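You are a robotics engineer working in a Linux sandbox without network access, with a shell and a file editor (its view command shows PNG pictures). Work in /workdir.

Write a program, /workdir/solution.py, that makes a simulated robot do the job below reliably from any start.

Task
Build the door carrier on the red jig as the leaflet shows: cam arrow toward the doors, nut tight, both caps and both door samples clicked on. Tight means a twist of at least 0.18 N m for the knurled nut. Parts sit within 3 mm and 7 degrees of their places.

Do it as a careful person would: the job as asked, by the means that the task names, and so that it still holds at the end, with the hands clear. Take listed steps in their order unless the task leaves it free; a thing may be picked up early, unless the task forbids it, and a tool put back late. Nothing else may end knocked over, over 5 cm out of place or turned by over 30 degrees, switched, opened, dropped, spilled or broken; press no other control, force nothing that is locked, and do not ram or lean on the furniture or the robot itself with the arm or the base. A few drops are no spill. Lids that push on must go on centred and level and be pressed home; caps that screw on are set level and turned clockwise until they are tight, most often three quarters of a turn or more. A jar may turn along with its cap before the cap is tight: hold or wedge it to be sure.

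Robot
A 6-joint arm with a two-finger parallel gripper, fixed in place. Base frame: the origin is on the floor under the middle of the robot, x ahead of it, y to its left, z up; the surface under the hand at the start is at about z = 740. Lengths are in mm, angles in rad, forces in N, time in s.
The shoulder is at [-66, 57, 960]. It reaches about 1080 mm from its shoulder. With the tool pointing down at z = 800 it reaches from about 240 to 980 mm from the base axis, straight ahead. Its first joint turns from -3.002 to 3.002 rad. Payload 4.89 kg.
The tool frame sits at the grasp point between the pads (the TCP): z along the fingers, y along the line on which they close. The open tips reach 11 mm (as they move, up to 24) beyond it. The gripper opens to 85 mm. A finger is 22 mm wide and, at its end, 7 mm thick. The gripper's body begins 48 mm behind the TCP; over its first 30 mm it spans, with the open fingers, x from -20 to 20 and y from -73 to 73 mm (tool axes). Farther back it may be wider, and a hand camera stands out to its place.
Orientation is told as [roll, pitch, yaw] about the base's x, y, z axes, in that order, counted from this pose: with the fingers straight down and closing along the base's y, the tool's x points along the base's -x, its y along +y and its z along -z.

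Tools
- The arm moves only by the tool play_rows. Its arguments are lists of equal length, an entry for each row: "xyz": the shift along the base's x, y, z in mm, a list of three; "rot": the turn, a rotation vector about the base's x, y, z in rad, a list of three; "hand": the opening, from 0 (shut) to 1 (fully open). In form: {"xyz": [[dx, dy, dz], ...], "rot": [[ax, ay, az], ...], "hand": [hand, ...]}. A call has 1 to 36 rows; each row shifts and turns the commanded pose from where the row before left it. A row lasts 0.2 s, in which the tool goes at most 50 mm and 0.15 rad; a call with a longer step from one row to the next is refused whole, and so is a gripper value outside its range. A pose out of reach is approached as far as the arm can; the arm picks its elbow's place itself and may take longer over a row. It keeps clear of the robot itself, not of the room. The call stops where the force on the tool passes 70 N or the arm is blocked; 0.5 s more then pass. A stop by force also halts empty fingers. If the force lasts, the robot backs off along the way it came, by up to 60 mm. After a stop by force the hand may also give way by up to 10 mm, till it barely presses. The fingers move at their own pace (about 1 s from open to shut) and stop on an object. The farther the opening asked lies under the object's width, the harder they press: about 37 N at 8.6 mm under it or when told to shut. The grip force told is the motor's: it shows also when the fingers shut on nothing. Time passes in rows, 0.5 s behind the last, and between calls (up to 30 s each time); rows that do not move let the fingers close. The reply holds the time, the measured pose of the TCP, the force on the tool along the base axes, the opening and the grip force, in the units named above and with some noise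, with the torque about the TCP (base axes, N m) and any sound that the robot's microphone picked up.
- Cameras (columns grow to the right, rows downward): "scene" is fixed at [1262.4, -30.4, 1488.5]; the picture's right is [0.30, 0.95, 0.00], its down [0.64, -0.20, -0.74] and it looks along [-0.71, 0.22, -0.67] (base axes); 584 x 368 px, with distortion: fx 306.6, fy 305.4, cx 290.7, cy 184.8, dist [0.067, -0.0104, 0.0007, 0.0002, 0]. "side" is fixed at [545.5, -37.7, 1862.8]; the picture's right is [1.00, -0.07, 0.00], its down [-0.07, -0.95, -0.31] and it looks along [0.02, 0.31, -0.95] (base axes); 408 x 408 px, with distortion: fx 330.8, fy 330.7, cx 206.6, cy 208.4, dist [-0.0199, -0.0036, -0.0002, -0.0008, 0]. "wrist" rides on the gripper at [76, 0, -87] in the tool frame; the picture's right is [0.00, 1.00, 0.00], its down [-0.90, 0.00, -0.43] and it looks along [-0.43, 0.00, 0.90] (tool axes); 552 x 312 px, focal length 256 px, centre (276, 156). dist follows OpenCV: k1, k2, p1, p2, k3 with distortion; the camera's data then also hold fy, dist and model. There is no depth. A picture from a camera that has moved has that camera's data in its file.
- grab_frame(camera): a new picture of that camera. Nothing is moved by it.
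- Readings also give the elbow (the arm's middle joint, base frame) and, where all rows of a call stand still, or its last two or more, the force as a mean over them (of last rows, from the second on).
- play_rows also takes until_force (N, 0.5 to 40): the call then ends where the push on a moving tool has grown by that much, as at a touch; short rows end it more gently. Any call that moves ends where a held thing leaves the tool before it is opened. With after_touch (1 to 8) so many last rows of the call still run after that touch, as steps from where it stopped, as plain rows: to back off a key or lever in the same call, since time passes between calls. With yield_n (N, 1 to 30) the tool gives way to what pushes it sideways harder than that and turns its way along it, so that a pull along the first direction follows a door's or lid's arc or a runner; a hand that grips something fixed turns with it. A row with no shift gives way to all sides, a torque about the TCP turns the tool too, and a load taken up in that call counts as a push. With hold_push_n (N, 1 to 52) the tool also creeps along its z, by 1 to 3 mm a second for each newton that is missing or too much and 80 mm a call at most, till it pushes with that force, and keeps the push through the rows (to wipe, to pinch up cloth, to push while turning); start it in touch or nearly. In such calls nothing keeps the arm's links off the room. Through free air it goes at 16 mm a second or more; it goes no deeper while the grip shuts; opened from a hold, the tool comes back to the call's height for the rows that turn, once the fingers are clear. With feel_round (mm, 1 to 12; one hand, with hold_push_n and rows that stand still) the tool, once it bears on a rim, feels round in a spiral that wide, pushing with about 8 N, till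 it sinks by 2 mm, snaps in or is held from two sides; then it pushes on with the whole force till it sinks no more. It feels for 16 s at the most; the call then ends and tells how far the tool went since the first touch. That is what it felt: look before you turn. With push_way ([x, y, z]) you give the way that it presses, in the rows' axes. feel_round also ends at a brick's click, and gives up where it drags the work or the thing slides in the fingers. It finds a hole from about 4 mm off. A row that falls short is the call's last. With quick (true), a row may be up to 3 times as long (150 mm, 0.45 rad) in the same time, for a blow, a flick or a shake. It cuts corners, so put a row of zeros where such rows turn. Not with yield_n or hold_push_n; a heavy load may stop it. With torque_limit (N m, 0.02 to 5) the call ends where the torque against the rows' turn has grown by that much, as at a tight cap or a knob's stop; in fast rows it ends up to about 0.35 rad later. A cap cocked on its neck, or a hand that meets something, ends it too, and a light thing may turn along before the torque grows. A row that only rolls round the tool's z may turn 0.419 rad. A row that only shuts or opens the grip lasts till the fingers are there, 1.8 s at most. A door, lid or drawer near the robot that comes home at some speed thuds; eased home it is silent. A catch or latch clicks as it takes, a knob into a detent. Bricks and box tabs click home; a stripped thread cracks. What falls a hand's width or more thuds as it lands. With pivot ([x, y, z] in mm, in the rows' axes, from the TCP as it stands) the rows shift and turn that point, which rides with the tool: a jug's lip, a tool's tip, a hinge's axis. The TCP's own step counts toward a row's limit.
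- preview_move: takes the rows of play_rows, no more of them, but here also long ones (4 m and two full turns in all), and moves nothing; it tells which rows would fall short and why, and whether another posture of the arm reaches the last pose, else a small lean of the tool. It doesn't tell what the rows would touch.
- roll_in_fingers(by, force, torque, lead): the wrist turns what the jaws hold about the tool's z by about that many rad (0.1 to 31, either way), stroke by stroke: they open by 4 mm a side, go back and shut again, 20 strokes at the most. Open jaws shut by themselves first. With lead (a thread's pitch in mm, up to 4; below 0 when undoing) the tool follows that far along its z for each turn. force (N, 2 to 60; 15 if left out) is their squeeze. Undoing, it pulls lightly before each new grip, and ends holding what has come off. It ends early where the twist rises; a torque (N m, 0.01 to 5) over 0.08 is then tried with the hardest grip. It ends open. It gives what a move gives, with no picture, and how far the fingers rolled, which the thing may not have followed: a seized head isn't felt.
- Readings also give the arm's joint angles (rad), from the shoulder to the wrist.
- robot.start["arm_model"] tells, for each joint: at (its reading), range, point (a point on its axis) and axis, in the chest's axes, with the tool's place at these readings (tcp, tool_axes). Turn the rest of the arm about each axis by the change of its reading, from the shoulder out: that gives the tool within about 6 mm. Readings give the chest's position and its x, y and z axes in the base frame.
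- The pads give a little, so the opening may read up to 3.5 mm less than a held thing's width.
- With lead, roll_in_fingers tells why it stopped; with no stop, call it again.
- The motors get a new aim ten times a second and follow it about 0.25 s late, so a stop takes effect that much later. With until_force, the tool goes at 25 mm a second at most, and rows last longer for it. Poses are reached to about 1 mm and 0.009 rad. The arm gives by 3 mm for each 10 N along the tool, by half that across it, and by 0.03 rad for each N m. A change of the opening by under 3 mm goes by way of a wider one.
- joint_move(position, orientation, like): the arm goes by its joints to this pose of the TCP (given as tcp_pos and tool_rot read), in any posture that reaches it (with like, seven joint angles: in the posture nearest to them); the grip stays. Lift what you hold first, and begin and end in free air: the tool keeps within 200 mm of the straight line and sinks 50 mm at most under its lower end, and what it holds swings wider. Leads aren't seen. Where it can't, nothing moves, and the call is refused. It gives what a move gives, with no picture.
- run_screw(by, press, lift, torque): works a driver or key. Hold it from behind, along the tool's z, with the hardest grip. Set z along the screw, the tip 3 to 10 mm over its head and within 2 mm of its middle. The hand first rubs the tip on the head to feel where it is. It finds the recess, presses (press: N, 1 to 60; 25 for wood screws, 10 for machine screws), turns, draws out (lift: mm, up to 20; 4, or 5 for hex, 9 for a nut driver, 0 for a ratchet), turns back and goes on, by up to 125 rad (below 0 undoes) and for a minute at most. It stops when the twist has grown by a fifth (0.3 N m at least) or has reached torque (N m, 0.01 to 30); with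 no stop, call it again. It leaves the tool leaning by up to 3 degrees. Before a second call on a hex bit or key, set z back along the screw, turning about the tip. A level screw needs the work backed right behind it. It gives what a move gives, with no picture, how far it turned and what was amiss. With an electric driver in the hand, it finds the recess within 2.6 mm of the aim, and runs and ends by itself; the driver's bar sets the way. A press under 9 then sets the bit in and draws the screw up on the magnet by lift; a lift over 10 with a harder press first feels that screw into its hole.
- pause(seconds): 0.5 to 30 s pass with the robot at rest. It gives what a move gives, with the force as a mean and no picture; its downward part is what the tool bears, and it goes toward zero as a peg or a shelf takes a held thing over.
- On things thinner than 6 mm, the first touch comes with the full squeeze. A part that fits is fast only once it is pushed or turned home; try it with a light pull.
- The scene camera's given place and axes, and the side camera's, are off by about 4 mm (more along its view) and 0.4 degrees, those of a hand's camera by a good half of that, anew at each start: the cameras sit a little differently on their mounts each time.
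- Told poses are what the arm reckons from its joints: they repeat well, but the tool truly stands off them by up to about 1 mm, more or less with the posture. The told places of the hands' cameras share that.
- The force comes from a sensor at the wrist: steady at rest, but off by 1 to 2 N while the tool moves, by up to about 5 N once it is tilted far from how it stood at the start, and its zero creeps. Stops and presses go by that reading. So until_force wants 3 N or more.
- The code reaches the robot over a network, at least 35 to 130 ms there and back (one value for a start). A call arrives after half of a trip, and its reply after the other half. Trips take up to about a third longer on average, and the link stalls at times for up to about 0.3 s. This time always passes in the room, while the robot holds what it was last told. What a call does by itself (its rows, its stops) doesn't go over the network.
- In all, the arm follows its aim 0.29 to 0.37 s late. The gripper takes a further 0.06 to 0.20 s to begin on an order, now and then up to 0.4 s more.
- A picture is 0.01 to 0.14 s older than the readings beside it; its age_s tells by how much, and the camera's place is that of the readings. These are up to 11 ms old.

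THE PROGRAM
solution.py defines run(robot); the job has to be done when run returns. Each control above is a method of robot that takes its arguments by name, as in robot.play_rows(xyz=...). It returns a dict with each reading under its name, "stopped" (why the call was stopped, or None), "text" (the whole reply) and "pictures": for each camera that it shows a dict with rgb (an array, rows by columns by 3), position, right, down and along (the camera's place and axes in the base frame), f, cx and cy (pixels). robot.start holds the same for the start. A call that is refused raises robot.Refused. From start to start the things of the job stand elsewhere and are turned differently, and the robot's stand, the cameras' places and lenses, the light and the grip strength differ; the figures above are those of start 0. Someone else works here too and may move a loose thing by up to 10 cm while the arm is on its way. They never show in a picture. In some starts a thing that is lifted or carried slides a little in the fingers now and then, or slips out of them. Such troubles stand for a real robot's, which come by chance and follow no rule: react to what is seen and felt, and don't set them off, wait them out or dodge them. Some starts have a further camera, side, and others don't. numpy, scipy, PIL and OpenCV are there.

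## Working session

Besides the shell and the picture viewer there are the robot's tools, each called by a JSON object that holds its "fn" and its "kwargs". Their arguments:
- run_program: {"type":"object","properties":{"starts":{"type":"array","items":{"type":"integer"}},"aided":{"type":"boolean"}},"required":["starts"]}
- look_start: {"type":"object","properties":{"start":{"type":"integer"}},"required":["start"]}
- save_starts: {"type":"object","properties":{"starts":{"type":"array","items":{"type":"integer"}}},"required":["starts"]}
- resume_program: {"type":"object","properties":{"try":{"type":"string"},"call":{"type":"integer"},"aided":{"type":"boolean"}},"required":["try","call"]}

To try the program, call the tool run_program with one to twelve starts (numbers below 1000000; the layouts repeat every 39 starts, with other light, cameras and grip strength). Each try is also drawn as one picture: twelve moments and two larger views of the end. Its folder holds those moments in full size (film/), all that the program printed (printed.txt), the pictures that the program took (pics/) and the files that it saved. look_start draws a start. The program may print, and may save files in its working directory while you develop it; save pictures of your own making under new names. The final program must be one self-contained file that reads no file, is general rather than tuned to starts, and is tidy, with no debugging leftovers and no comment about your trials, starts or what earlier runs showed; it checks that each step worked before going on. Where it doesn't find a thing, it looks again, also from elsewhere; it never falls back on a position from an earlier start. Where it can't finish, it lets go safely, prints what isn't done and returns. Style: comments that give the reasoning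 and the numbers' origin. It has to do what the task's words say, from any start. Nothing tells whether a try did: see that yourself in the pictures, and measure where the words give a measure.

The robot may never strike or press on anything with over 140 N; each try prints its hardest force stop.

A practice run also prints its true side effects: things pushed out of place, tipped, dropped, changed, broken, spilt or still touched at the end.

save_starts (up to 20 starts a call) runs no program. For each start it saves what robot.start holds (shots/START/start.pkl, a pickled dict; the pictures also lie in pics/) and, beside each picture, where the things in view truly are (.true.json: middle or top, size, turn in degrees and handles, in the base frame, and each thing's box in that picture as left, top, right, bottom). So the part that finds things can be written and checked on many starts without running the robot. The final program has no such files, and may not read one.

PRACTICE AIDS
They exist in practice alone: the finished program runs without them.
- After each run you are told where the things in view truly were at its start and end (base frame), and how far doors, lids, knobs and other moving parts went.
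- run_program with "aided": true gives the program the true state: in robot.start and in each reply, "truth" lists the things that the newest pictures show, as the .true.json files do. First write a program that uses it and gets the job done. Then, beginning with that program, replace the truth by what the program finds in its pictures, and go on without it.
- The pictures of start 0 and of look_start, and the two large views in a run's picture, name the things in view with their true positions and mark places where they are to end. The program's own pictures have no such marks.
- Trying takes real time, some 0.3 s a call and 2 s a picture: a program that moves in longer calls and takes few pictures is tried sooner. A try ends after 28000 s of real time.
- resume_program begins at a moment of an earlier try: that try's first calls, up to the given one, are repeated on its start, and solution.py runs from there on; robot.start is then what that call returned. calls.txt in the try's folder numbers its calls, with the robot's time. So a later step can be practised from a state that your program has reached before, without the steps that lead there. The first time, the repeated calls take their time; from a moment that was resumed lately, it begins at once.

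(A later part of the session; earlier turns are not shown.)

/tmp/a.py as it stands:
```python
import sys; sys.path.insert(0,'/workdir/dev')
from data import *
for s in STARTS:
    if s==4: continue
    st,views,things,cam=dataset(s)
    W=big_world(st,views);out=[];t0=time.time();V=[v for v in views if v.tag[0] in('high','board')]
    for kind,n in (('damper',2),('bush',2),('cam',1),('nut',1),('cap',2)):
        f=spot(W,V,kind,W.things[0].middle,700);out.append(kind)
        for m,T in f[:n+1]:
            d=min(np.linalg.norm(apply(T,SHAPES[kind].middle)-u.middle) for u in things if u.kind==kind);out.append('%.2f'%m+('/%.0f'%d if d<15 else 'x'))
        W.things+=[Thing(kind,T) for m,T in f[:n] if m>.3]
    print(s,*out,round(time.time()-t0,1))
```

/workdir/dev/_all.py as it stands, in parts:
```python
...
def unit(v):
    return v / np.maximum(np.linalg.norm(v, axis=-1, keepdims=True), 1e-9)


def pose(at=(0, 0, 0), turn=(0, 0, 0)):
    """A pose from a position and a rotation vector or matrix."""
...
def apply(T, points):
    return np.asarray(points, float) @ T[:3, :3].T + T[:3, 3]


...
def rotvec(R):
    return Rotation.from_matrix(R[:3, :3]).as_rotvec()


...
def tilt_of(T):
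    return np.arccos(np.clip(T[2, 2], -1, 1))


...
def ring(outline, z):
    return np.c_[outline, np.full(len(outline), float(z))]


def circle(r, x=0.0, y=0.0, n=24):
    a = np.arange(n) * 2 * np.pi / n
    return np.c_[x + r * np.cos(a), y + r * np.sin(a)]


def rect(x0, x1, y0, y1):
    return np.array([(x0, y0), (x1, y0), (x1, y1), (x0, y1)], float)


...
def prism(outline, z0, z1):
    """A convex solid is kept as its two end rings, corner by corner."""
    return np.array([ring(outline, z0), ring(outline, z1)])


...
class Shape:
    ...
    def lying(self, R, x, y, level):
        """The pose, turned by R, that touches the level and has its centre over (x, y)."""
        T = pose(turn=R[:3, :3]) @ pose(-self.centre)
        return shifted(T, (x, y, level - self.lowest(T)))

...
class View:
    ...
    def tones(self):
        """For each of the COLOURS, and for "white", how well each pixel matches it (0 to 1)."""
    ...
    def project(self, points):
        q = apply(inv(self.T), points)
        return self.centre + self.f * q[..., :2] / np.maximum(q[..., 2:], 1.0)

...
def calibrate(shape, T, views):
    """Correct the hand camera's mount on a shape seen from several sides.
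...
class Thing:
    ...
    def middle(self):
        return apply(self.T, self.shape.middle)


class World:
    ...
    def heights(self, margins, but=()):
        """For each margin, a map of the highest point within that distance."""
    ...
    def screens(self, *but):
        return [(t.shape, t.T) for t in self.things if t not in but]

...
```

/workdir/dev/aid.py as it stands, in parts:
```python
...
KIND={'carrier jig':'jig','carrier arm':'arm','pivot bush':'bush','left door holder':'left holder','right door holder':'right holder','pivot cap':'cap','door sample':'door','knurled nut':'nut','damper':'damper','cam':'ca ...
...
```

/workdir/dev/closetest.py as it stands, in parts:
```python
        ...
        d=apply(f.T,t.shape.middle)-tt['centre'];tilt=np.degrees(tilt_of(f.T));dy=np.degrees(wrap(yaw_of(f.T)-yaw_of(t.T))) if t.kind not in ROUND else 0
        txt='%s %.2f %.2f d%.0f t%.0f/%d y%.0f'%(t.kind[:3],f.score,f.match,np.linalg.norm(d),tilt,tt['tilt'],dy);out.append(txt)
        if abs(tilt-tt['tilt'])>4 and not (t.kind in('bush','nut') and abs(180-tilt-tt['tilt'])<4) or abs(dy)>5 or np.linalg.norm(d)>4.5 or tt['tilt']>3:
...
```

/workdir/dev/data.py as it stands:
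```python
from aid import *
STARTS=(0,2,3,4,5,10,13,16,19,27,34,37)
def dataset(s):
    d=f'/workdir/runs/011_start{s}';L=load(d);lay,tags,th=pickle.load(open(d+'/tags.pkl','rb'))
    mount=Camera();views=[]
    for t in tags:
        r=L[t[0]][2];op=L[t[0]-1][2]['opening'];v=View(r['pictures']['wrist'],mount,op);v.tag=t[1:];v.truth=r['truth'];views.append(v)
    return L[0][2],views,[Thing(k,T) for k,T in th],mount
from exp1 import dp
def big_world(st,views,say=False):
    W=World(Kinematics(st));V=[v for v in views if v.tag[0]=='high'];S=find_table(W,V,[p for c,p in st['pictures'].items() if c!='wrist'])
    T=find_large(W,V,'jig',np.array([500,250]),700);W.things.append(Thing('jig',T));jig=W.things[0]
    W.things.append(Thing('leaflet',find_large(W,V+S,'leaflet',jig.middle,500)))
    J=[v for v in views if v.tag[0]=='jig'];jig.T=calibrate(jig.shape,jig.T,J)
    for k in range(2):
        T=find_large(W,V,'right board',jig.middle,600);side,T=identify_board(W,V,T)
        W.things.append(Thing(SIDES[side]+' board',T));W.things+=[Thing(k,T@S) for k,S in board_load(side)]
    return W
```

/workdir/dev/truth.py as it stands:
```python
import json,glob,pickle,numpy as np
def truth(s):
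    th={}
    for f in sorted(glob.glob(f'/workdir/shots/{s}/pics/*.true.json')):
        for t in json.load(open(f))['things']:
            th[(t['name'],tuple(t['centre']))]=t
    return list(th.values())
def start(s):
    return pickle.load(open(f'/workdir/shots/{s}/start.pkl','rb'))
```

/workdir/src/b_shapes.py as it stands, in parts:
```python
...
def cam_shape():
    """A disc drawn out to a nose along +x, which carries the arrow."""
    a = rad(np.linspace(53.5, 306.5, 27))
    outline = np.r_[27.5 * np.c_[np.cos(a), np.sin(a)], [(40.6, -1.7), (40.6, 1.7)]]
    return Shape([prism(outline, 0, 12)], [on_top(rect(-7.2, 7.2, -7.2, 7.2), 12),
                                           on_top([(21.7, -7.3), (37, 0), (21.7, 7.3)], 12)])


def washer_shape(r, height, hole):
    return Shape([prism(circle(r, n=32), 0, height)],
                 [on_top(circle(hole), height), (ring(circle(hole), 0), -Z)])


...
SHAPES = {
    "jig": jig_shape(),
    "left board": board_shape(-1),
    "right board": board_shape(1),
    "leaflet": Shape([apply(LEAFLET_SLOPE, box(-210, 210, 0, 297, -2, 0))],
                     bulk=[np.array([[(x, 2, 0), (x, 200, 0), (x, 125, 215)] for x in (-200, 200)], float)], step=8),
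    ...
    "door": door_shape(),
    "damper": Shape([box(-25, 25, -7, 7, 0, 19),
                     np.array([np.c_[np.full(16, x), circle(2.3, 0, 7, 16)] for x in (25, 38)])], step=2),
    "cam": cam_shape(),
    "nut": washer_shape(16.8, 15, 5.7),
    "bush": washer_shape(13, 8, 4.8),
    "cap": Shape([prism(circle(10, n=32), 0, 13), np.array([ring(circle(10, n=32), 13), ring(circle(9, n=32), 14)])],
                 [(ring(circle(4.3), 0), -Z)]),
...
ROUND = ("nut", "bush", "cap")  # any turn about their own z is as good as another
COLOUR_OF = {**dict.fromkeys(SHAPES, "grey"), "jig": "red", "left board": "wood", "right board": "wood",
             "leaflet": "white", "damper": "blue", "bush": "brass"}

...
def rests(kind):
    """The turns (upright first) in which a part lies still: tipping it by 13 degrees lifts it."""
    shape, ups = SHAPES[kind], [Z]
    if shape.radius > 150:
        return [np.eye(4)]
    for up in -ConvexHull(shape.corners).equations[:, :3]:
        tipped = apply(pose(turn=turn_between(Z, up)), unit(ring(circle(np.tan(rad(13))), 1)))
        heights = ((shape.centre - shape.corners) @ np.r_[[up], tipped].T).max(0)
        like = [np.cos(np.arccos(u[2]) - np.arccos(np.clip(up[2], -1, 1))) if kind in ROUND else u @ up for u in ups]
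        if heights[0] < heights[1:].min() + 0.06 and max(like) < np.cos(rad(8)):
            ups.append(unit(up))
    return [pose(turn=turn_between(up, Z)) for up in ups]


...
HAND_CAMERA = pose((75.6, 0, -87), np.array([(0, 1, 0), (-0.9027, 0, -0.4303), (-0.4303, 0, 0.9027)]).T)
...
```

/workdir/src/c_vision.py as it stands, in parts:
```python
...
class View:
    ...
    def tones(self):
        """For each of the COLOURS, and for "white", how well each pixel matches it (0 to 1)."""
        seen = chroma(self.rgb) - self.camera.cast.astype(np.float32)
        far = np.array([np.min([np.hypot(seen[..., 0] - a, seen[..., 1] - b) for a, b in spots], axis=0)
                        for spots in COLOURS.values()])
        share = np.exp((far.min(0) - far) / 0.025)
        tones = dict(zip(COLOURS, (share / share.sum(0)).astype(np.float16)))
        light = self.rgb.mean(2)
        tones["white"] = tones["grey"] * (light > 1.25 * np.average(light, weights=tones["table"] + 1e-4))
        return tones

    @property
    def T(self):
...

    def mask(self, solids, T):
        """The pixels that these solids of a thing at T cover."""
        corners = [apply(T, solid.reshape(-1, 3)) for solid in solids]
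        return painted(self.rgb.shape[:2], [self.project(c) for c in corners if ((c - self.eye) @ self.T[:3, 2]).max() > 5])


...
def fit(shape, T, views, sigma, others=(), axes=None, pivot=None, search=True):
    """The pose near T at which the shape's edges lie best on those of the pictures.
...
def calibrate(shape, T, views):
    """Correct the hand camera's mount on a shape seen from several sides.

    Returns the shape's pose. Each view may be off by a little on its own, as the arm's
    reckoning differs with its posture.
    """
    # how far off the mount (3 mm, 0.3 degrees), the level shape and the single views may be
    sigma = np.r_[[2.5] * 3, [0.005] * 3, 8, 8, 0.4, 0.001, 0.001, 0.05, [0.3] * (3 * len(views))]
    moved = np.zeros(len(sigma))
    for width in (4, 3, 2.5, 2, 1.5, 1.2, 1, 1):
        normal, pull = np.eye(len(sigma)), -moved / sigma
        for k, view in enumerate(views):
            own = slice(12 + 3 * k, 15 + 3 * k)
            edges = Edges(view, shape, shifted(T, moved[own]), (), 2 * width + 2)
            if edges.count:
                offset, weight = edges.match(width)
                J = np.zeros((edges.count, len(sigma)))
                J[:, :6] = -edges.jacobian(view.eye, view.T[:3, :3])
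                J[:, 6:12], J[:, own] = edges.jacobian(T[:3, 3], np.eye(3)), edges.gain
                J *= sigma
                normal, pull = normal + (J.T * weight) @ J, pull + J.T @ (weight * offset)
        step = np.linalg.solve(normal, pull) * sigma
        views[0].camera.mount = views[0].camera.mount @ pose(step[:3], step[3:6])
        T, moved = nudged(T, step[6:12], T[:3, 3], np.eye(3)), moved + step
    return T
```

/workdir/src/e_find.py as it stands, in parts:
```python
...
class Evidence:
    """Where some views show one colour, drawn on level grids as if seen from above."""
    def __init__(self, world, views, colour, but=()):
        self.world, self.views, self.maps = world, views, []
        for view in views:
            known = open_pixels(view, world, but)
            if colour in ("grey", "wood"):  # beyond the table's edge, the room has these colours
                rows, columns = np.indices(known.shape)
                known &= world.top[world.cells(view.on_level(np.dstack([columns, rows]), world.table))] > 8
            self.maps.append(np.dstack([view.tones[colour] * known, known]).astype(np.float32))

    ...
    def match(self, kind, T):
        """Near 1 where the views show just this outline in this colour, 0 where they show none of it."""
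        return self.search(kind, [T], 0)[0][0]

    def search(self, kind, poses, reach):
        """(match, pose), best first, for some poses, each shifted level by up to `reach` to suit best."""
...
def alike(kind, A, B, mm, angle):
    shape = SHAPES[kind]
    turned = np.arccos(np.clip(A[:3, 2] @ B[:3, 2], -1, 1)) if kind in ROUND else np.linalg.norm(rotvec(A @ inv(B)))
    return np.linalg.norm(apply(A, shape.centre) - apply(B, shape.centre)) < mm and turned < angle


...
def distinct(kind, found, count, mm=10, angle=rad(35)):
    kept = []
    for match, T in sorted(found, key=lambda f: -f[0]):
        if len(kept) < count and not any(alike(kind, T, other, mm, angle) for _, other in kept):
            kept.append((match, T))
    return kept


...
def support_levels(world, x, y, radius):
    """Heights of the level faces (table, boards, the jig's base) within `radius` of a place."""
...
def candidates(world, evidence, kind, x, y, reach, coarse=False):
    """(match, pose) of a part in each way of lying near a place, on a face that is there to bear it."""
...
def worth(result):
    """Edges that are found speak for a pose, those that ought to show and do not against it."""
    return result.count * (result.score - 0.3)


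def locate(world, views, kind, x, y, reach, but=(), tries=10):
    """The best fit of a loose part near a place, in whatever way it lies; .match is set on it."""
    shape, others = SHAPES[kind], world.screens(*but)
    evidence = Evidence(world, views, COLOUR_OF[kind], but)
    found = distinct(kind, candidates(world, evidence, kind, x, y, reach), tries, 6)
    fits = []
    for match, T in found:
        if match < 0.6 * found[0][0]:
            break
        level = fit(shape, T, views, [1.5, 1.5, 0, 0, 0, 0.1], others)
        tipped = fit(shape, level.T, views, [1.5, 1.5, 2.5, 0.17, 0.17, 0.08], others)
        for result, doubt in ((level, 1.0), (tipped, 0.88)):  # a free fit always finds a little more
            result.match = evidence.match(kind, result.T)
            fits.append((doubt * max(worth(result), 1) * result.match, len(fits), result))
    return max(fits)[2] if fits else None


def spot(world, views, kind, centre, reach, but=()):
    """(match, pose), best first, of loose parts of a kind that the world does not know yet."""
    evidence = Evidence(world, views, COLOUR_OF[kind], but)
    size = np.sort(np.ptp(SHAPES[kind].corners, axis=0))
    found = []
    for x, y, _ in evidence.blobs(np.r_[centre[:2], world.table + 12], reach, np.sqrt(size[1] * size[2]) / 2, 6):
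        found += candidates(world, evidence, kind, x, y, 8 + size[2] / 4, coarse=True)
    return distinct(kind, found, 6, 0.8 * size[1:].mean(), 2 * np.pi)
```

View /workdir/v/a.png

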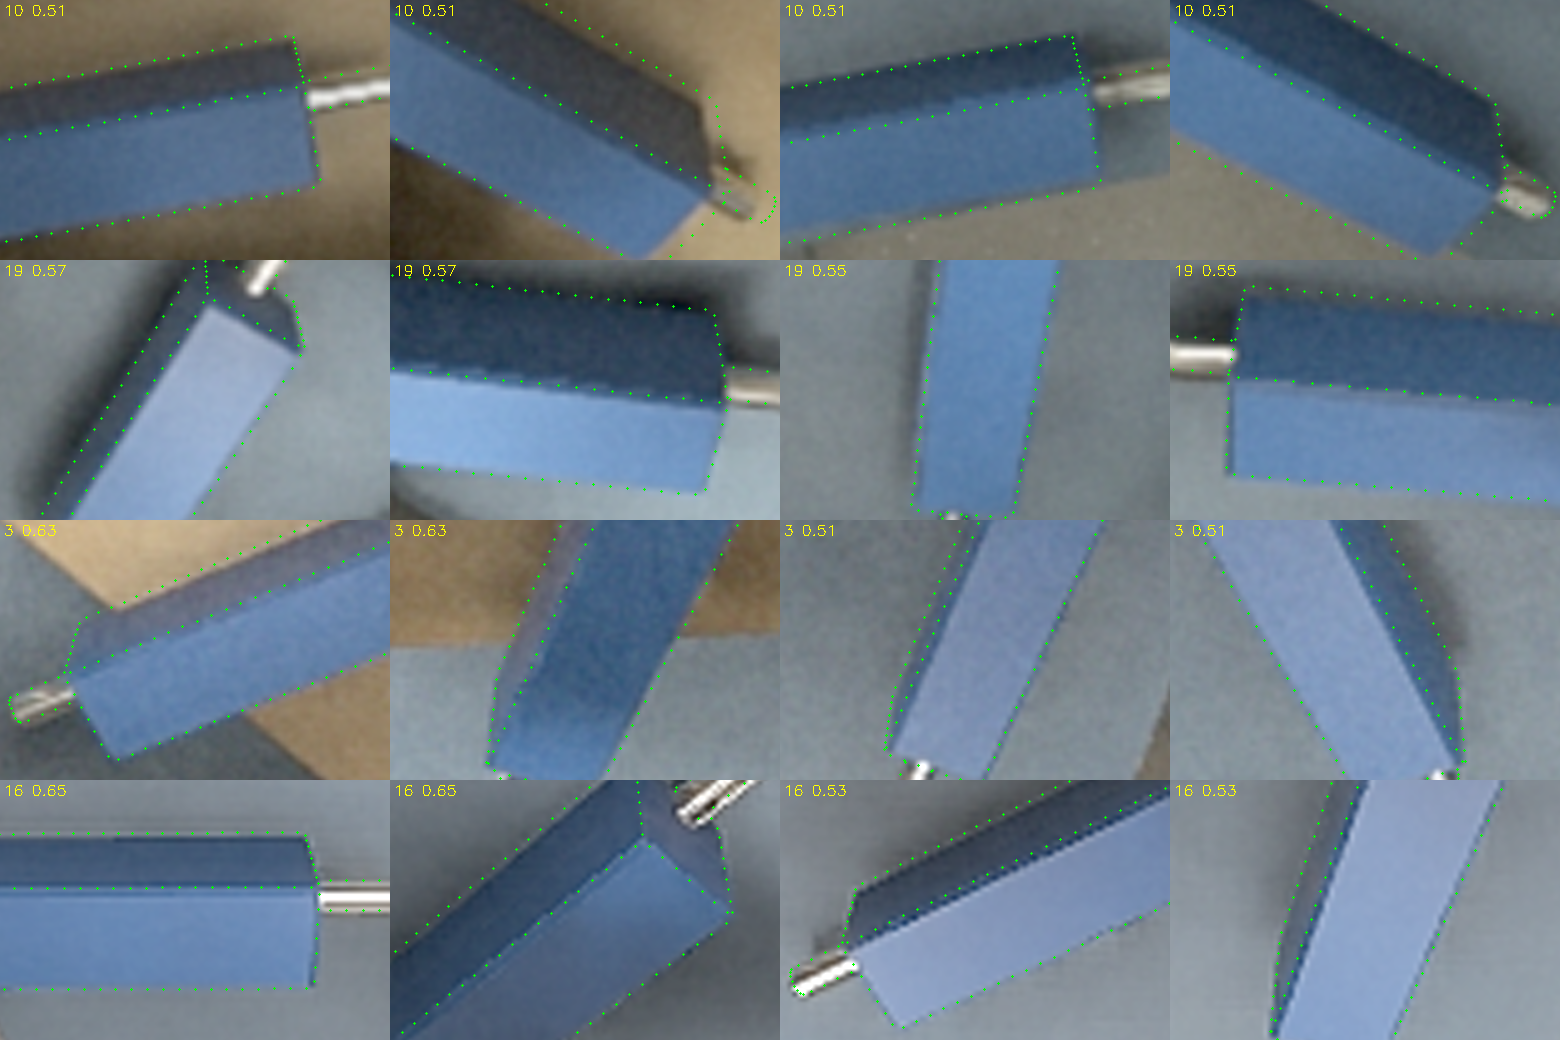

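```bash
cd /workdir && python - <<'E'
p='/workdir/src/b_shapes.py';s=open(p).read()
s=s.replace("box(-25, 25, -7, 7, 0, 19)","box(-25, 25, -6.9, 6.9, 0, 17.8)").replace("circle(2.3, 0, 7, 16)","circle(1.9, 0, 4.8, 16)")
s=s.replace("27.5 * np.c_[np.cos(a), np.sin(a)], [(40.6, -1.7), (40.6, 1.7)]","28 * np.c_[np.cos(a), np.sin(a)], [(41.2, -1.6), (41.2, 1.6)]").replace("rect(-7.2, 7.2, -7.2, 7.2)","rect(-7.3, 7.3, -7.3, 7.3)").replace("[(21.7, -7.3), (37, 0), (21.7, 7.3)]","[(21.7, -7.5), (38, 0), (21.7, 7.5)]")
s=s.replace("washer_shape(16.8, 15, 5.7)","washer_shape(16.5, 14.7, 5.4)").replace("washer_shape(13, 8, 4.8)","washer_shape(12.8, 7.7, 4.5)")
s=s.replace("prism(circle(10, n=32), 0, 13), np.array([ring(circle(10, n=32), 13), ring(circle(9, n=32), 14)])","prism(circle(9.9, n=32), 0, 12.8),\n                  np.array([ring(circle(9.9, n=32), 12.8), ring(circle(9.1, n=32), 13.8)])")
open(p,'w').write(s)
E
cat > /tmp/b.py <<'E'
import sys; sys.path.insert(0,'/workdir/dev')
from data import *
import truth as tr
for s in STARTS:
    if s==4: continue
    st,views,things,c=dataset(s);W=big_world(st,views);jig=W.things[0];J=[v for v in views if v.tag[0]=='jig']
    for rep in range(2):
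        E=[]
        for i,t in enumerate(things):
            V=[v for v in views if v.tag==('close',i)]
            if not V: continue
            tt=min([x for x in V[-1].truth+tr.truth(s%39) if KIND.get(x['name'])==t.kind],key=lambda x:np.linalg.norm(x['centre']-t.middle))
            if tt['tilt']>1: continue
            T=t.T.copy();T[2,3]=740 if T[2,3]<746 else 752
            for v in V:
                f=fit(t.shape,T,[v],[2,2,0,0,0,.03],W.screens());R=(v.told@inv(HAND_CAMERA))[:3,:3];h=unit(R[:,0]*(1,1,0));E.append(np.array([h,np.cross(Z,h)])@(apply(f.T,t.shape.middle)-tt['centre']))
        print(s,'mount',c.mount[:3,3],np.degrees(rotvec(c.mount)),'err',np.mean(E,0),np.std(E,0),'sc',np.array([fit(jig.shape,jig.T,[v],[.3,.3,.3,0,0,0],search=False).score for v in J]))
        if rep==0 and s in (10,34): jig.T=calibrate(jig.shape,jig.T,J)
        else: break
E
python /tmp/b.py
```

```text
0 mount [ 1.33 -0.69  2.28] [ 0.16 -0.11  0.04] err [-0.02 -0.29] [0.66 0.49] sc [0.72 0.62 0.73 0.73]
2 mount [-0.41 -1.76  2.35] [-0.17  0.04  0.05] err [-0.47  0.22] [0.6  0.69] sc [0.71 0.65 0.75 0.74]
3 mount [ 1.51  1.55 -3.46] [0.09 0.14 0.  ] err [-0.02  0.34] [0.71 0.74] sc [0.78 0.68 0.76 0.74]
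5 mount [-0.64 -0.47 -1.69] [-0.07  0.34  0.16] err [-0.88  0.11] [0.78 0.48] sc [0.74 0.7  0.77 0.67]
10 mount [-0.58  0.04  1.36] [-0.23  0.36 -0.6 ] err [2.35 0.99] [0.73 0.37] sc [0.21 0.52 0.79 0.2 ]
10 mount [-0.56  1.92  1.2 ] [-0.25  0.47 -0.58] err [0.11 0.68] [0.72 0.39] sc [0.7  0.71 0.8  0.73]
13 mount [ 1.37 -0.92 -1.71] [-0.16 -0.03 -0.02] err [-0.66  0.46] [0.86 0.87] sc [0.76 0.65 0.74 0.75]
16 mount [0.38 0.73 1.14] [ 0.08 -0.3  -0.17] err [ 0.05 -0.12] [0.61 0.56] sc [0.72 0.73 0.79 0.74]
19 mount [-0.36 -0.09  0.12] [0.01 0.23 0.02] err [-0.21  0.15] [0.58 0.47] sc [0.75 0.67 0.77 0.73]
27 mount [-0.62  0.85 -3.69] [0.01 0.13 0.07] err [-0.45  0.14] [0.32 0.24] sc [0.77 0.67 0.75 0.76]
34 mount [-0.87  0.9   1.81] [-0.23  0.35 -0.47] err [ 2.02 -0.04] [0.41 0.36] sc [0.27 0.74 0.78 0.21]
34 mount [-0.84  2.72  2.88] [-0.26  0.25 -0.36] err [-0.27  0.18] [0.5  0.36] sc [0.73 0.74 0.78 0.75]
37 mount [ 0.68 -0.74  5.94] [0.18 0.02 0.1 ] err [-0.9   0.25] [0.54 0.48] sc [0.75 0.56 0.71 0.71]
```

```bash
cd /workdir && python - <<'E'
p='/workdir/src/c_vision.py';s=open(p).read()
s=s.replace('''    moved = np.zeros(len(sigma))
    for width in (4, 3, 2.5, 2, 1.5, 1.2, 1, 1):
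''','''    moved = np.r_[np.zeros(12), *[(fit(shape, T, [v], [4, 4, 3, 0, 0, 0]).T - T)[:3, 3] for v in views]]
    for width in (3, 3, 2.5, 2, 1.5, 1.2, 1, 1):
''')
open(p,'w').write(s)
p='/workdir/src/e_find.py';s=open(p).read()
old=s[s.index('def locate'):s.index('def spot')]
new='''def tipped(world, kind, T):
    """Poses like T, but leaning on something, toward all sides."""
    shape = SHAPES[kind]
    x, y, _ = apply(T, shape.centre)
    level = support_levels(world, x, y, shape.radius)[0]
    angles = (19, 38, 57) if shape.radius < 25 else (13, 26) if shape.radius < 60 else (10,)
    return [shape.lying(pose(turn=np.r_[axis, 0]) @ T, x, y, level)
            for angle in angles for axis in circle(rad(angle), n=8 if angle < 20 else 12)]


def locate(world, views, kind, x, y, reach, but=()):
    """The best fit of a loose part near a place, in whatever way it lies; .match is set on it."""
    shape, others = SHAPES[kind], world.screens(*but)
    evidence = Evidence(world, views, COLOUR_OF[kind], but)
    level = distinct(kind, candidates(world, evidence, kind, x, y, reach), 8, 6)
    leaning = [f for _, T in level[:4] for f in evidence.search(kind, tipped(world, kind, T), 8)]
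    least = 0.7 * max(match for match, _ in level + leaning) if level else 0
    fits = [(1.0, fit(shape, T, views, [1.5, 1.5, 0, 0, 0, 0.1], others)) for match, T in level if match > least]
    # A free fit always finds a little more, so a level one is preferred unless it is clearly worse.
    starts = [T for match, T in distinct(kind, leaning, 6, 4, rad(22)) if match > least]
    starts += [f.T for _, f in sorted(fits, key=lambda f: -worth(f[1]))[:2]]
    fits += [(0.8, fit(shape, T, views, [1.5, 1.5, 2, 0.12, 0.12, 0.1], others)) for T in starts]
    for _, result in fits:
        result.match = evidence.match(kind, result.T)
    return max(fits, key=lambda f: f[0] * max(worth(f[1]), 1) * f[1].match)[1] if fits else None


'''
s=s.replace(old,new)
open(p,'w').write(s)
E
python dev/closetest.py 0 2 3 5 10 13 > /tmp/o1 & python dev/closetest.py 16 19 27 34 37 > /tmp/o2; wait; cat /tmp/o1 /tmp/o2;python -c "
import cv2,numpy as np
cv2.imwrite('v/a.png',np.vstack([cv2.imread('v/c0.png'),cv2.imread('v/c16.png')]))"
```

```text
0 dam 0.61 0.58 d1 t0/0 y0 | bus 0.76 0.73 d1 t0/0 y0 | dam 0.66 0.75 d1 t19/21 y-0 | bus 0.75 0.69 d1 t0/0 y0 | cam 0.50 0.71 d1 t21/21 y-14 | cap 0.72 0.47 d1 t0/0 y0 | cap 0.74 0.61 d1 t0/0 y0 | nut 0.67 0.48 d1 t180/0 y0 19
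2 bus 0.63 0.61 d1 t140/37 y0 | dam 0.68 0.37 d1 t0/0 y0 | bus 0.59 0.55 d1 t46/41 y0 | cam 0.75 0.68 d1 t0/0 y0 | cap 0.70 0.72 d1 t0/0 y0 | cap 0.70 0.66 d1 t0/0 y0 | nut 0.63 0.60 d1 t152/26 y0 18
3 dam 0.57 0.60 d1 t180/0 y0 | bus 0.80 0.80 d1 t0/0 y0 | dam 0.55 0.75 d1 t0/0 y0 | bus 0.81 0.70 d1 t0/0 y0 | cam 0.79 0.70 d1 t0/0 y-0 | cap 0.86 0.62 d1 t0/0 y0 | cap 0.74 0.64 d1 t180/180 y0 | nut 0.72 0.70 d1 t34/33 y0 21
5 dam 0.56 0.78 d1 t0/0 y0 | bus 0.80 0.69 d0 t0/0 y0 | dam 0.57 0.56 d1 t0/0 y-1 | bus 0.48 0.36 d0 t0/0 y0 | cam 0.82 0.72 d1 t0/0 y0 | cap 0.83 0.67 d0 t0/0 y0 | cap 0.81 0.46 d0 t0/0 y0 | nut 0.79 0.66 d0 t180/0 y0 20
10 dam 0.67 0.53 d1 t0/0 y0 | bus 0.83 0.70 d1 t0/0 y0 | dam 0.70 0.76 d1 t3/0 y0 | bus 0.78 0.71 d1 t0/0 y0 | cam 0.78 0.65 d1 t0/0 y-0 | cap 0.80 0.59 d0 t180/180 y0 | cap 0.72 0.65 d1 t0/0 y0 | nut 0.71 0.66 d1 t180/0 y0 23
13 dam 0.60 0.80 d1 t90/90 y1 | bus 0.81 0.70 d1 t0/0 y0 | dam 0.57 0.78 d2 t2/0 y-1 | bus 0.77 0.71 d1 t38/37 y0 | cam 0.81 0.71 d2 t0/0 y-0 | cap 0.78 0.57 d1 t0/0 y0 | cap 0.53 0.52 d1 t94/0 y0 | nut 0.77 0.57 d1 t0/0 y0 11
16 dam 0.67 0.78 d1 t0/0 y0 | bus 0.82 0.71 d1 t0/0 y0 | dam 0.64 0.66 d1 t3/0 y0 | bus 0.80 0.45 d1 t0/0 y0 | cam 0.88 0.60 d2 t0/0 y-1 | cap 0.81 0.65 d1 t0/0 y0 | cap 0.79 0.49 d1 t0/0 y0 | nut 0.73 0.59 d1 t180/0 y0 18
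19 dam 0.59 0.76 d1 t0/0 y0 | bus 0.80 0.66 d0 t0/0 y0 | dam 0.71 0.78 d1 t4/0 y-1 | bus 0.74 0.78 d0 t180/0 y0 | cam 0.77 0.67 d0 t0/0 y0 | cap 0.74 0.59 d0 t0/0 y0 | cap 0.74 0.57 d1 t41/45 y0 | nut 0.62 0.63 d1 t0/0 y0 21
27 dam 0.56 0.78 d1 t0/0 y-2 | bus 0.72 0.80 d1 t0/0 y0 | dam 0.70 0.81 d1 t85/90 y-1 | bus 0.79 0.74 d0 t144/35 y0 | cam 0.81 0.72 d1 t0/0 y-1 | cap 0.69 0.54 d1 t90/90 y0 | cap 0.79 0.67 d1 t0/0 y0 | nut 0.75 0.60 d0 t0/0 y0 21
34 dam 0.61 0.77 d1 t0/0 y0 | bus 0.76 0.76 d1 t51/51 y0 | dam 0.66 0.78 d0 t0/0 y0 | bus 0.72 0.80 d1 t0/0 y0 | cam 0.84 0.73 d2 t11/11 y0 | cap 0.86 0.64 d0 t0/0 y0 | cap 0.78 0.68 d1 t0/0 y0 | nut 0.73 0.67 d1 t0/0 y0 21
37 dam 0.62 0.77 d1 t0/0 y1 | bus 0.82 0.69 d0 t0/0 y0 | dam 0.64 0.78 d1 t0/0 y0 | bus 0.77 0.64 d0 t90/90 y0 | cam 0.83 0.70 d1 t0/0 y-0 | cap 0.78 0.69 d0 t90/90 y0 | cap 0.74 0.69 d0 t0/0 y0 | nut 0.71 0.67 d1 t0/0 y0 24
```

View /workdir/v/a.png

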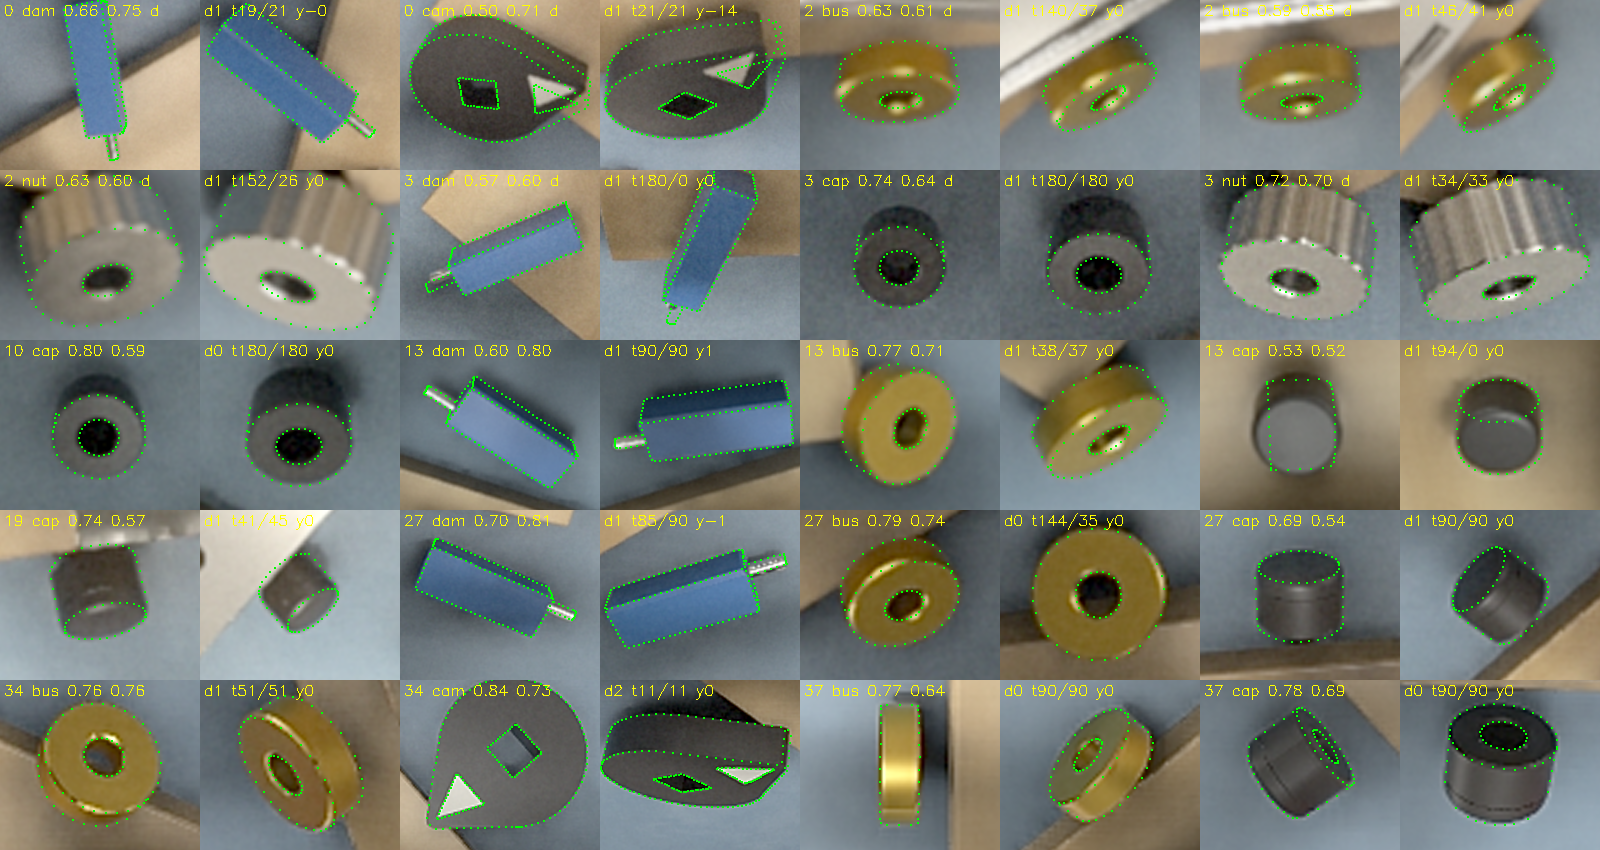

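```bash
cd /workdir && python - <<'E'
p='/workdir/src/e_find.py';s=open(p).read()
old=s[s.index('def locate'):s.index('def spot')]
new='''def locate(world, views, kind, x, y, reach, but=()):
    """The best fit of a loose part near a place, in whatever way it lies, or None.

    Its .match tells how well its colour suits, its .lead by what factor it beats other ways of lying.
    """
    shape, others = SHAPES[kind], world.screens(*but)
    evidence = Evidence(world, views, COLOUR_OF[kind], but)
    fits = []

    def attempt(T, level):
        sigma = [2, 2, 0, 0, 0, 0.1] if level else [1.5, 1.5, 2, 0.12, 0.12, 0.12]
        result = fit(shape, T, views, sigma, others, pivot=shape.centre)
        result.level, result.match = level, evidence.match(kind, result.T)
        # Edges that show speak for a pose, missing ones against it. A free fit always finds a few more.
        result.rating = max(result.count * (result.score - 0.3), 1) * result.match * (1 if level else 0.85)
        fits.append(result)
        fits.sort(key=lambda f: -f.rating)

    lying = distinct(kind, candidates(world, evidence, kind, x, y, reach), 8, 6)
    leaning = [f for _, T in lying[:4] for f in evidence.search(kind, tipped(world, kind, T), 8)]
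    least = 0.7 * max([match for match, _ in lying + leaning] + [0.15])
    for match, T in lying:
        if match > least:
            attempt(T, True)
    for T in [f.T for f in fits[:2]] + [T for match, T in distinct(kind, leaning, 6, 4, rad(22)) if match > least]:
        attempt(T, False)
    if not fits:
        return None
    for result in fits[:2]:
        attempt(result.T, result.level)
    best = next((f for f in fits if f.level and alike(kind, f.T, fits[0].T, 2.5, rad(7))), fits[0])
    best.lead = fits[0].rating / max([f.rating for f in fits if not alike(kind, f.T, best.T, 6, rad(25))] + [1e-3])
    if kind in TWO_FACED and best.T[2, 2] < 0:
        best.T = best.T @ pose(2 * shape.centre, X * np.pi)
    return best


'''
s=s.replace(old,new)
s=s.replace('''    turned = np.arccos(np.clip(A[:3, 2] @ B[:3, 2], -1, 1)) if kind in ROUND else np.linalg.norm(rotvec(A @ inv(B)))
''','''    along = abs(A[:3, 2] @ B[:3, 2]) if kind in TWO_FACED else A[:3, 2] @ B[:3, 2]
    turned = np.arccos(np.clip(along, -1, 1)) if kind in ROUND else np.linalg.norm(rotvec(A @ inv(B)))
''')
open(p,'w').write(s)
p='/workdir/src/b_shapes.py';s=open(p).read()
s=s.replace('COLOUR_OF =','TWO_FACED = ("nut", "bush")  # and these are the same upside down\nCOLOUR_OF =')
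s=s.replace("if heights[0] < heights[1:].min() + 0.06 and max(like) < np.cos(rad(8)):","if heights[0] < heights[1:].min() + 0.06 and max(like) < np.cos(rad(15)) and (up[2] > -0.9 or kind not in TWO_FACED):")
open(p,'w').write(s)
p='/workdir/dev/closetest.py';s=open(p).read()
s=s.replace("txt='%s %.2f %.2f d%.0f t%.0f/%d y%.0f'%(t.kind[:3],f.score,f.match,np.linalg.norm(d),tilt,tt['tilt'],dy);out.append(txt)","txt='%s %.2f %.2f d%.0f t%.0f/%d y%.0f L%.2f'%(t.kind[:3],f.score,f.match,np.linalg.norm(d),tilt,tt['tilt'],dy,min(f.lead,9))\n        if f.lead<1.3 or abs(tilt-tt['tilt'])>2 or abs(dy)>2 or f.score<.55 or f.match<.5: out.append(txt)")
open(p,'w').write(s)
E
python dev/closetest.py 0 2 3 5 10 13 > /tmp/o1 & python dev/closetest.py 16 19 27 34 37 > /tmp/o2; wait; cat /tmp/o1 /tmp/o2
```

```text
0 dam 0.62 0.58 d1 t0/0 y0 L1.13 | dam 0.66 0.75 d1 t19/21 y-0 L1.15 | cam 0.79 0.72 d1 t21/21 y-3 L2.10 | cap 0.71 0.47 d1 t0/0 y0 L2.80 | nut 0.67 0.48 d1 t0/0 y0 L9.00 19
2 bus 0.64 0.60 d1 t39/37 y0 L3.44 | dam 0.69 0.37 d1 t0/0 y0 L1.16 | bus 0.62 0.53 d1 t43/41 y0 L4.58 | nut 0.63 0.60 d1 t28/26 y0 L9.00 17
3 dam 0.57 0.60 d1 t180/0 y0 L1.08 | dam 0.55 0.75 d1 t0/0 y0 L1.12 20
5 dam 0.56 0.78 d1 t0/0 y0 L1.16 | dam 0.57 0.55 d1 t0/0 y-1 L1.20 | bus 0.48 0.36 d0 t0/0 y0 L9.00 | cap 0.81 0.46 d0 t0/0 y0 L2.96 19
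10 dam 0.67 0.53 d1 t0/0 y0 L1.13 | dam 0.60 0.75 d1 t0/0 y-0 L1.19 21
13 dam 0.51 0.76 d2 t0/0 y-0 L1.25 | cap 0.43 0.57 d4 t72/0 y0 L1.42 15
16 dam 0.67 0.78 d1 t0/0 y0 L1.21 | dam 0.54 0.69 d0 t0/0 y-0 L1.15 | bus 0.81 0.45 d1 t0/0 y0 L5.92 | cap 0.80 0.50 d1 t0/0 y0 L2.15 18
19 dam 0.61 0.76 d1 t0/0 y1 L1.06 | dam 0.56 0.78 d1 t0/0 y0 L1.12 | cap 0.74 0.57 d1 t41/45 y0 L1.22 20
27 dam 0.59 0.81 d1 t90/90 y-1 L1.26 21
34 dam 0.62 0.77 d0 t0/0 y0 L1.11 | dam 0.66 0.78 d0 t0/0 y0 L1.22 20
37 dam 0.62 0.77 d1 t0/0 y1 L1.26 | dam 0.64 0.78 d1 t0/0 y0 L1.11 22
```

```bash
cd /workdir && cat > /tmp/b.py <<'E'
import sys; sys.path.insert(0,'/workdir/dev')
from data import *
import truth as tr
s=13
st,views,things,cam=dataset(s);W=big_world(st,views);W.things+=[t for t in things if t.shape.radius<40]
for i,t in enumerate(things):
    if t.kind!='cap': continue
    V=[v for v in views if v.tag==('close',i)];ev=Evidence(W,V,'grey',[t]);x,y,z=t.middle
    print(t.middle,len(V),support_levels(W,x,y,30),support_levels(W,x,y,7))
    for m,T in distinct('cap',candidates(W,ev,'cap',x,y,14),8,6):
        f=fit(t.shape,T,V,[2,2,0,0,0,.1],W.screens(t));print(round(m,2),apply(T,t.shape.middle)-t.middle,round(np.degrees(tilt_of(T))),round(f.score,2),f.count)
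for s in (3,19,0,10,27):
  st,views,things,cam=dataset(s);W=big_world(st,views)
  for i,t in enumerate(things):
    if t.kind!='damper': continue
    V=[v for v in views if v.tag==('close',i)];T=locate(W,V,'damper',*t.middle[:2],10).T;o=[]
    for F in (np.eye(4),pose((0,0,17.8),X*np.pi)):
        p=apply(T@F,[(x,0,4.8) for x in range(28,38)])
        o.append([round(float(v.tones['grey'][tuple(np.rint(v.project(p)).astype(int).T[::-1])].mean()),2) for v in V])
    print(s,round(np.degrees(tilt_of(T))),o)
E
python /tmp/b.py
```

```text
[169.  704.  746.9] 2 [740.0] [740.0]
0.62 [-1.58 -0.77  2.95] 90 0.34 139
0.62 [-1.62 -0.83  2.95] 90 0.32 140
0.6 [-1.59 -0.84  2.95] 90 0.34 157
0.59 [-1.61 -0.76  2.95] 90 0.39 118
0.58 [-1.56 -1.59  2.95] 90 0.39 156
0.58 [-1.64 -1.61  2.95] 90 0.42 118
0.57 [-1.6 -0.8  0. ] 0 0.79 113
0.56 [-1.6 -0.8  0. ] 180 0.47 132
[730.  195.  758.9] 2 [np.float64(752.0)] [np.float64(752.0)]
0.56 [-1.63  0.02  2.95] 90 0.32 121
0.56 [-1.57 -0.02  2.95] 90 0.2 100
0.55 [-0.8   0.84  2.95] 90 0.33 159
0.54 [-0.76  0.8   2.95] 90 0.31 135
0.54 [-0.8   0.76  2.95] 90 0.37 118
0.54 [-0.84  0.79  2.95] 90 0.27 99
0.53 [-1.58  0.83  2.95] 90 0.38 115
0.52 [-1.6  0.8  0. ] 0 0.74 113
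3 180 [[0.46, 0.0], [0.78, 0.0]]
3 0 [[0.51, 0.0], [0.59, 0.0]]
19 0 [[1.0, 1.0], [0.98, 0.0]]
19 0 [[0.0, 1.0], [0.0, 0.0]]
0 0 [[1.0, 0.92], [1.0, 0.2]]
0 19 [[0.8, 0.9], [0.07, 0.0]]
10 0 [[1.0, 0.55], [0.01, 0.12]]
10 0 [[1.0, 0.5], [0.29, 0.0]]
27 0 [[1.0, 1.0], [0.94, 0.0]]
27 90 [[0.99, 0.99], [0.0, 0.0]]
```

```bash
cd /workdir && python - <<'E'
p='/workdir/src/e_find.py';s=open(p).read()
s=s.replace('''    lying = distinct(kind, candidates(world, evidence, kind, x, y, reach), 8, 6)
''','''    found = candidates(world, evidence, kind, x, y, reach)
    lying = [f for rest in rests(kind) for f in distinct(kind, [f for f in found if f[1][2, :3] @ rest[2, :3] > 0.99], 3, 6)]
    lying.sort(key=lambda f: -f[0])
''')
s=s.replace("leaning = [f for _, T in lying[:4] for f in","leaning = [f for _, T in lying[:3] + [f for f in lying[3:] if tilt_of(f[1]) < 0.1][:2]\n               for f in")
s=s.replace('''        fits.append(result)
        fits.sort''','''        if kind == "damper":  # only its low rod tells which side is up
            rod_points = apply(result.T, np.linspace((28, 0, 4.8), (37, 0, 4.8), 8))
            result.rating *= 1 + np.mean([v.tone_at("grey", rod_points) for v in views])
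        fits.append(result)
        fits.sort''')
open(p,'w').write(s)
p='/workdir/src/c_vision.py';s=open(p).read()
s=s.replace('''    def mask(self, solids, T):''','''    def tone_at(self, colour, points):
        x, y = np.rint(self.project(points)).astype(int).T
        rows, columns = self.rgb.shape[:2]
        return self.tones[colour][y.clip(0, rows - 1), x.clip(0, columns - 1)].astype(float)

    def mask(self, solids, T):''')
s=s.replace('''        return tones

''','''        tones["dark"] = tones["grey"] - tones["white"]
        return tones

''').replace('''and for "white", how well''','''and for "white" and "dark", how well''')
open(p,'w').write(s)
p='/workdir/src/b_shapes.py';s=open(p).read()
s=s.replace('"bush": "brass"}','"bush": "brass", "cam": "dark", "cap": "dark"}')
open(p,'w').write(s)
p='/workdir/src/e_find.py';s=open(p).read()
s=s.replace('if colour in ("grey", "wood"):','if colour in ("grey", "dark", "wood"):');open(p,'w').write(s)
E
python dev/closetest.py 0 2 3 5 10 13 > /tmp/o1 & python dev/closetest.py 16 19 27 34 37 > /tmp/o2; wait; cat /tmp/o1 /tmp/o2; python /tmp/a.py | sed 's/.*cam/cam/'
```

```text
0 dam 0.66 0.75 d1 t19/21 y-0 L2.12 | cam 0.79 0.71 d1 t21/21 y-3 L2.10 | cap 0.72 0.47 d1 t0/0 y0 L2.03 | nut 0.67 0.48 d1 t0/0 y0 L9.00 22
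2 bus 0.64 0.60 d1 t39/37 y0 L3.44 | dam 0.69 0.37 d1 t0/0 y0 L1.83 | bus 0.62 0.53 d1 t43/41 y0 L4.58 | nut 0.63 0.60 d1 t28/26 y0 L9.00 13
3 dam 0.57 0.60 d1 t180/0 y0 L1.27 | dam 0.55 0.75 d1 t0/0 y0 L1.05 17
5 bus 0.48 0.36 d0 t0/0 y0 L7.94 | cap 0.81 0.46 d0 t0/0 y0 L2.07 20
10  20
13 dam 0.51 0.76 d2 t0/0 y-0 L1.72 13
16 dam 0.67 0.78 d1 t0/0 y0 L1.28 | dam 0.54 0.69 d0 t0/0 y-0 L1.53 | bus 0.81 0.45 d1 t0/0 y0 L5.53 21
19 cap 0.74 0.57 d1 t41/45 y0 L1.22 16
27  17
34 dam 0.66 0.78 d0 t0/0 y0 L1.18 21
37  20
cam 0.53/14 0.24x nut 0.71/1 0.27x cap 0.47/2 0.38/4 0.35x 1.6
cam 0.57/3 0.32x nut 0.49/9 0.38x cap 0.61/4 0.50x 0.50/1 2.1
cam 0.58/3 0.29x nut 0.41/6 0.35x cap 0.62/1 0.47x 0.45/4 2.1
cam 0.64/2 0.21x nut 0.68/1 0.34x cap 0.44x 0.37/10 0.37/2 1.8
cam 0.60/3 0.24x nut 0.62/2 0.42x cap 0.52/2 0.49/2 0.48x 2.0
cam 0.67/1 0.28x nut 0.67/4 0.29x cap 0.45/3 0.42/6 0.25x 1.9
cam 0.67/1 0.45x nut 0.64/1 0.44x cap 0.55/1 0.54x 0.51x 1.4
cam 0.59/0 0.25x nut 0.53/2 0.30x cap 0.43/7 0.40x 0.37/5 2.3
cam 0.53/5 0.20x nut 0.59/1 0.27x cap 0.54/2 0.37x 0.37/3 2.2
cam 0.59/8 0.41x nut 0.66/4 0.49x cap 0.57/5 0.53x 0.52x 1.9
cam 0.63/2 0.22x nut 0.70/1 0.28x cap 0.59/2 0.41/4 0.27x 2.1
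```

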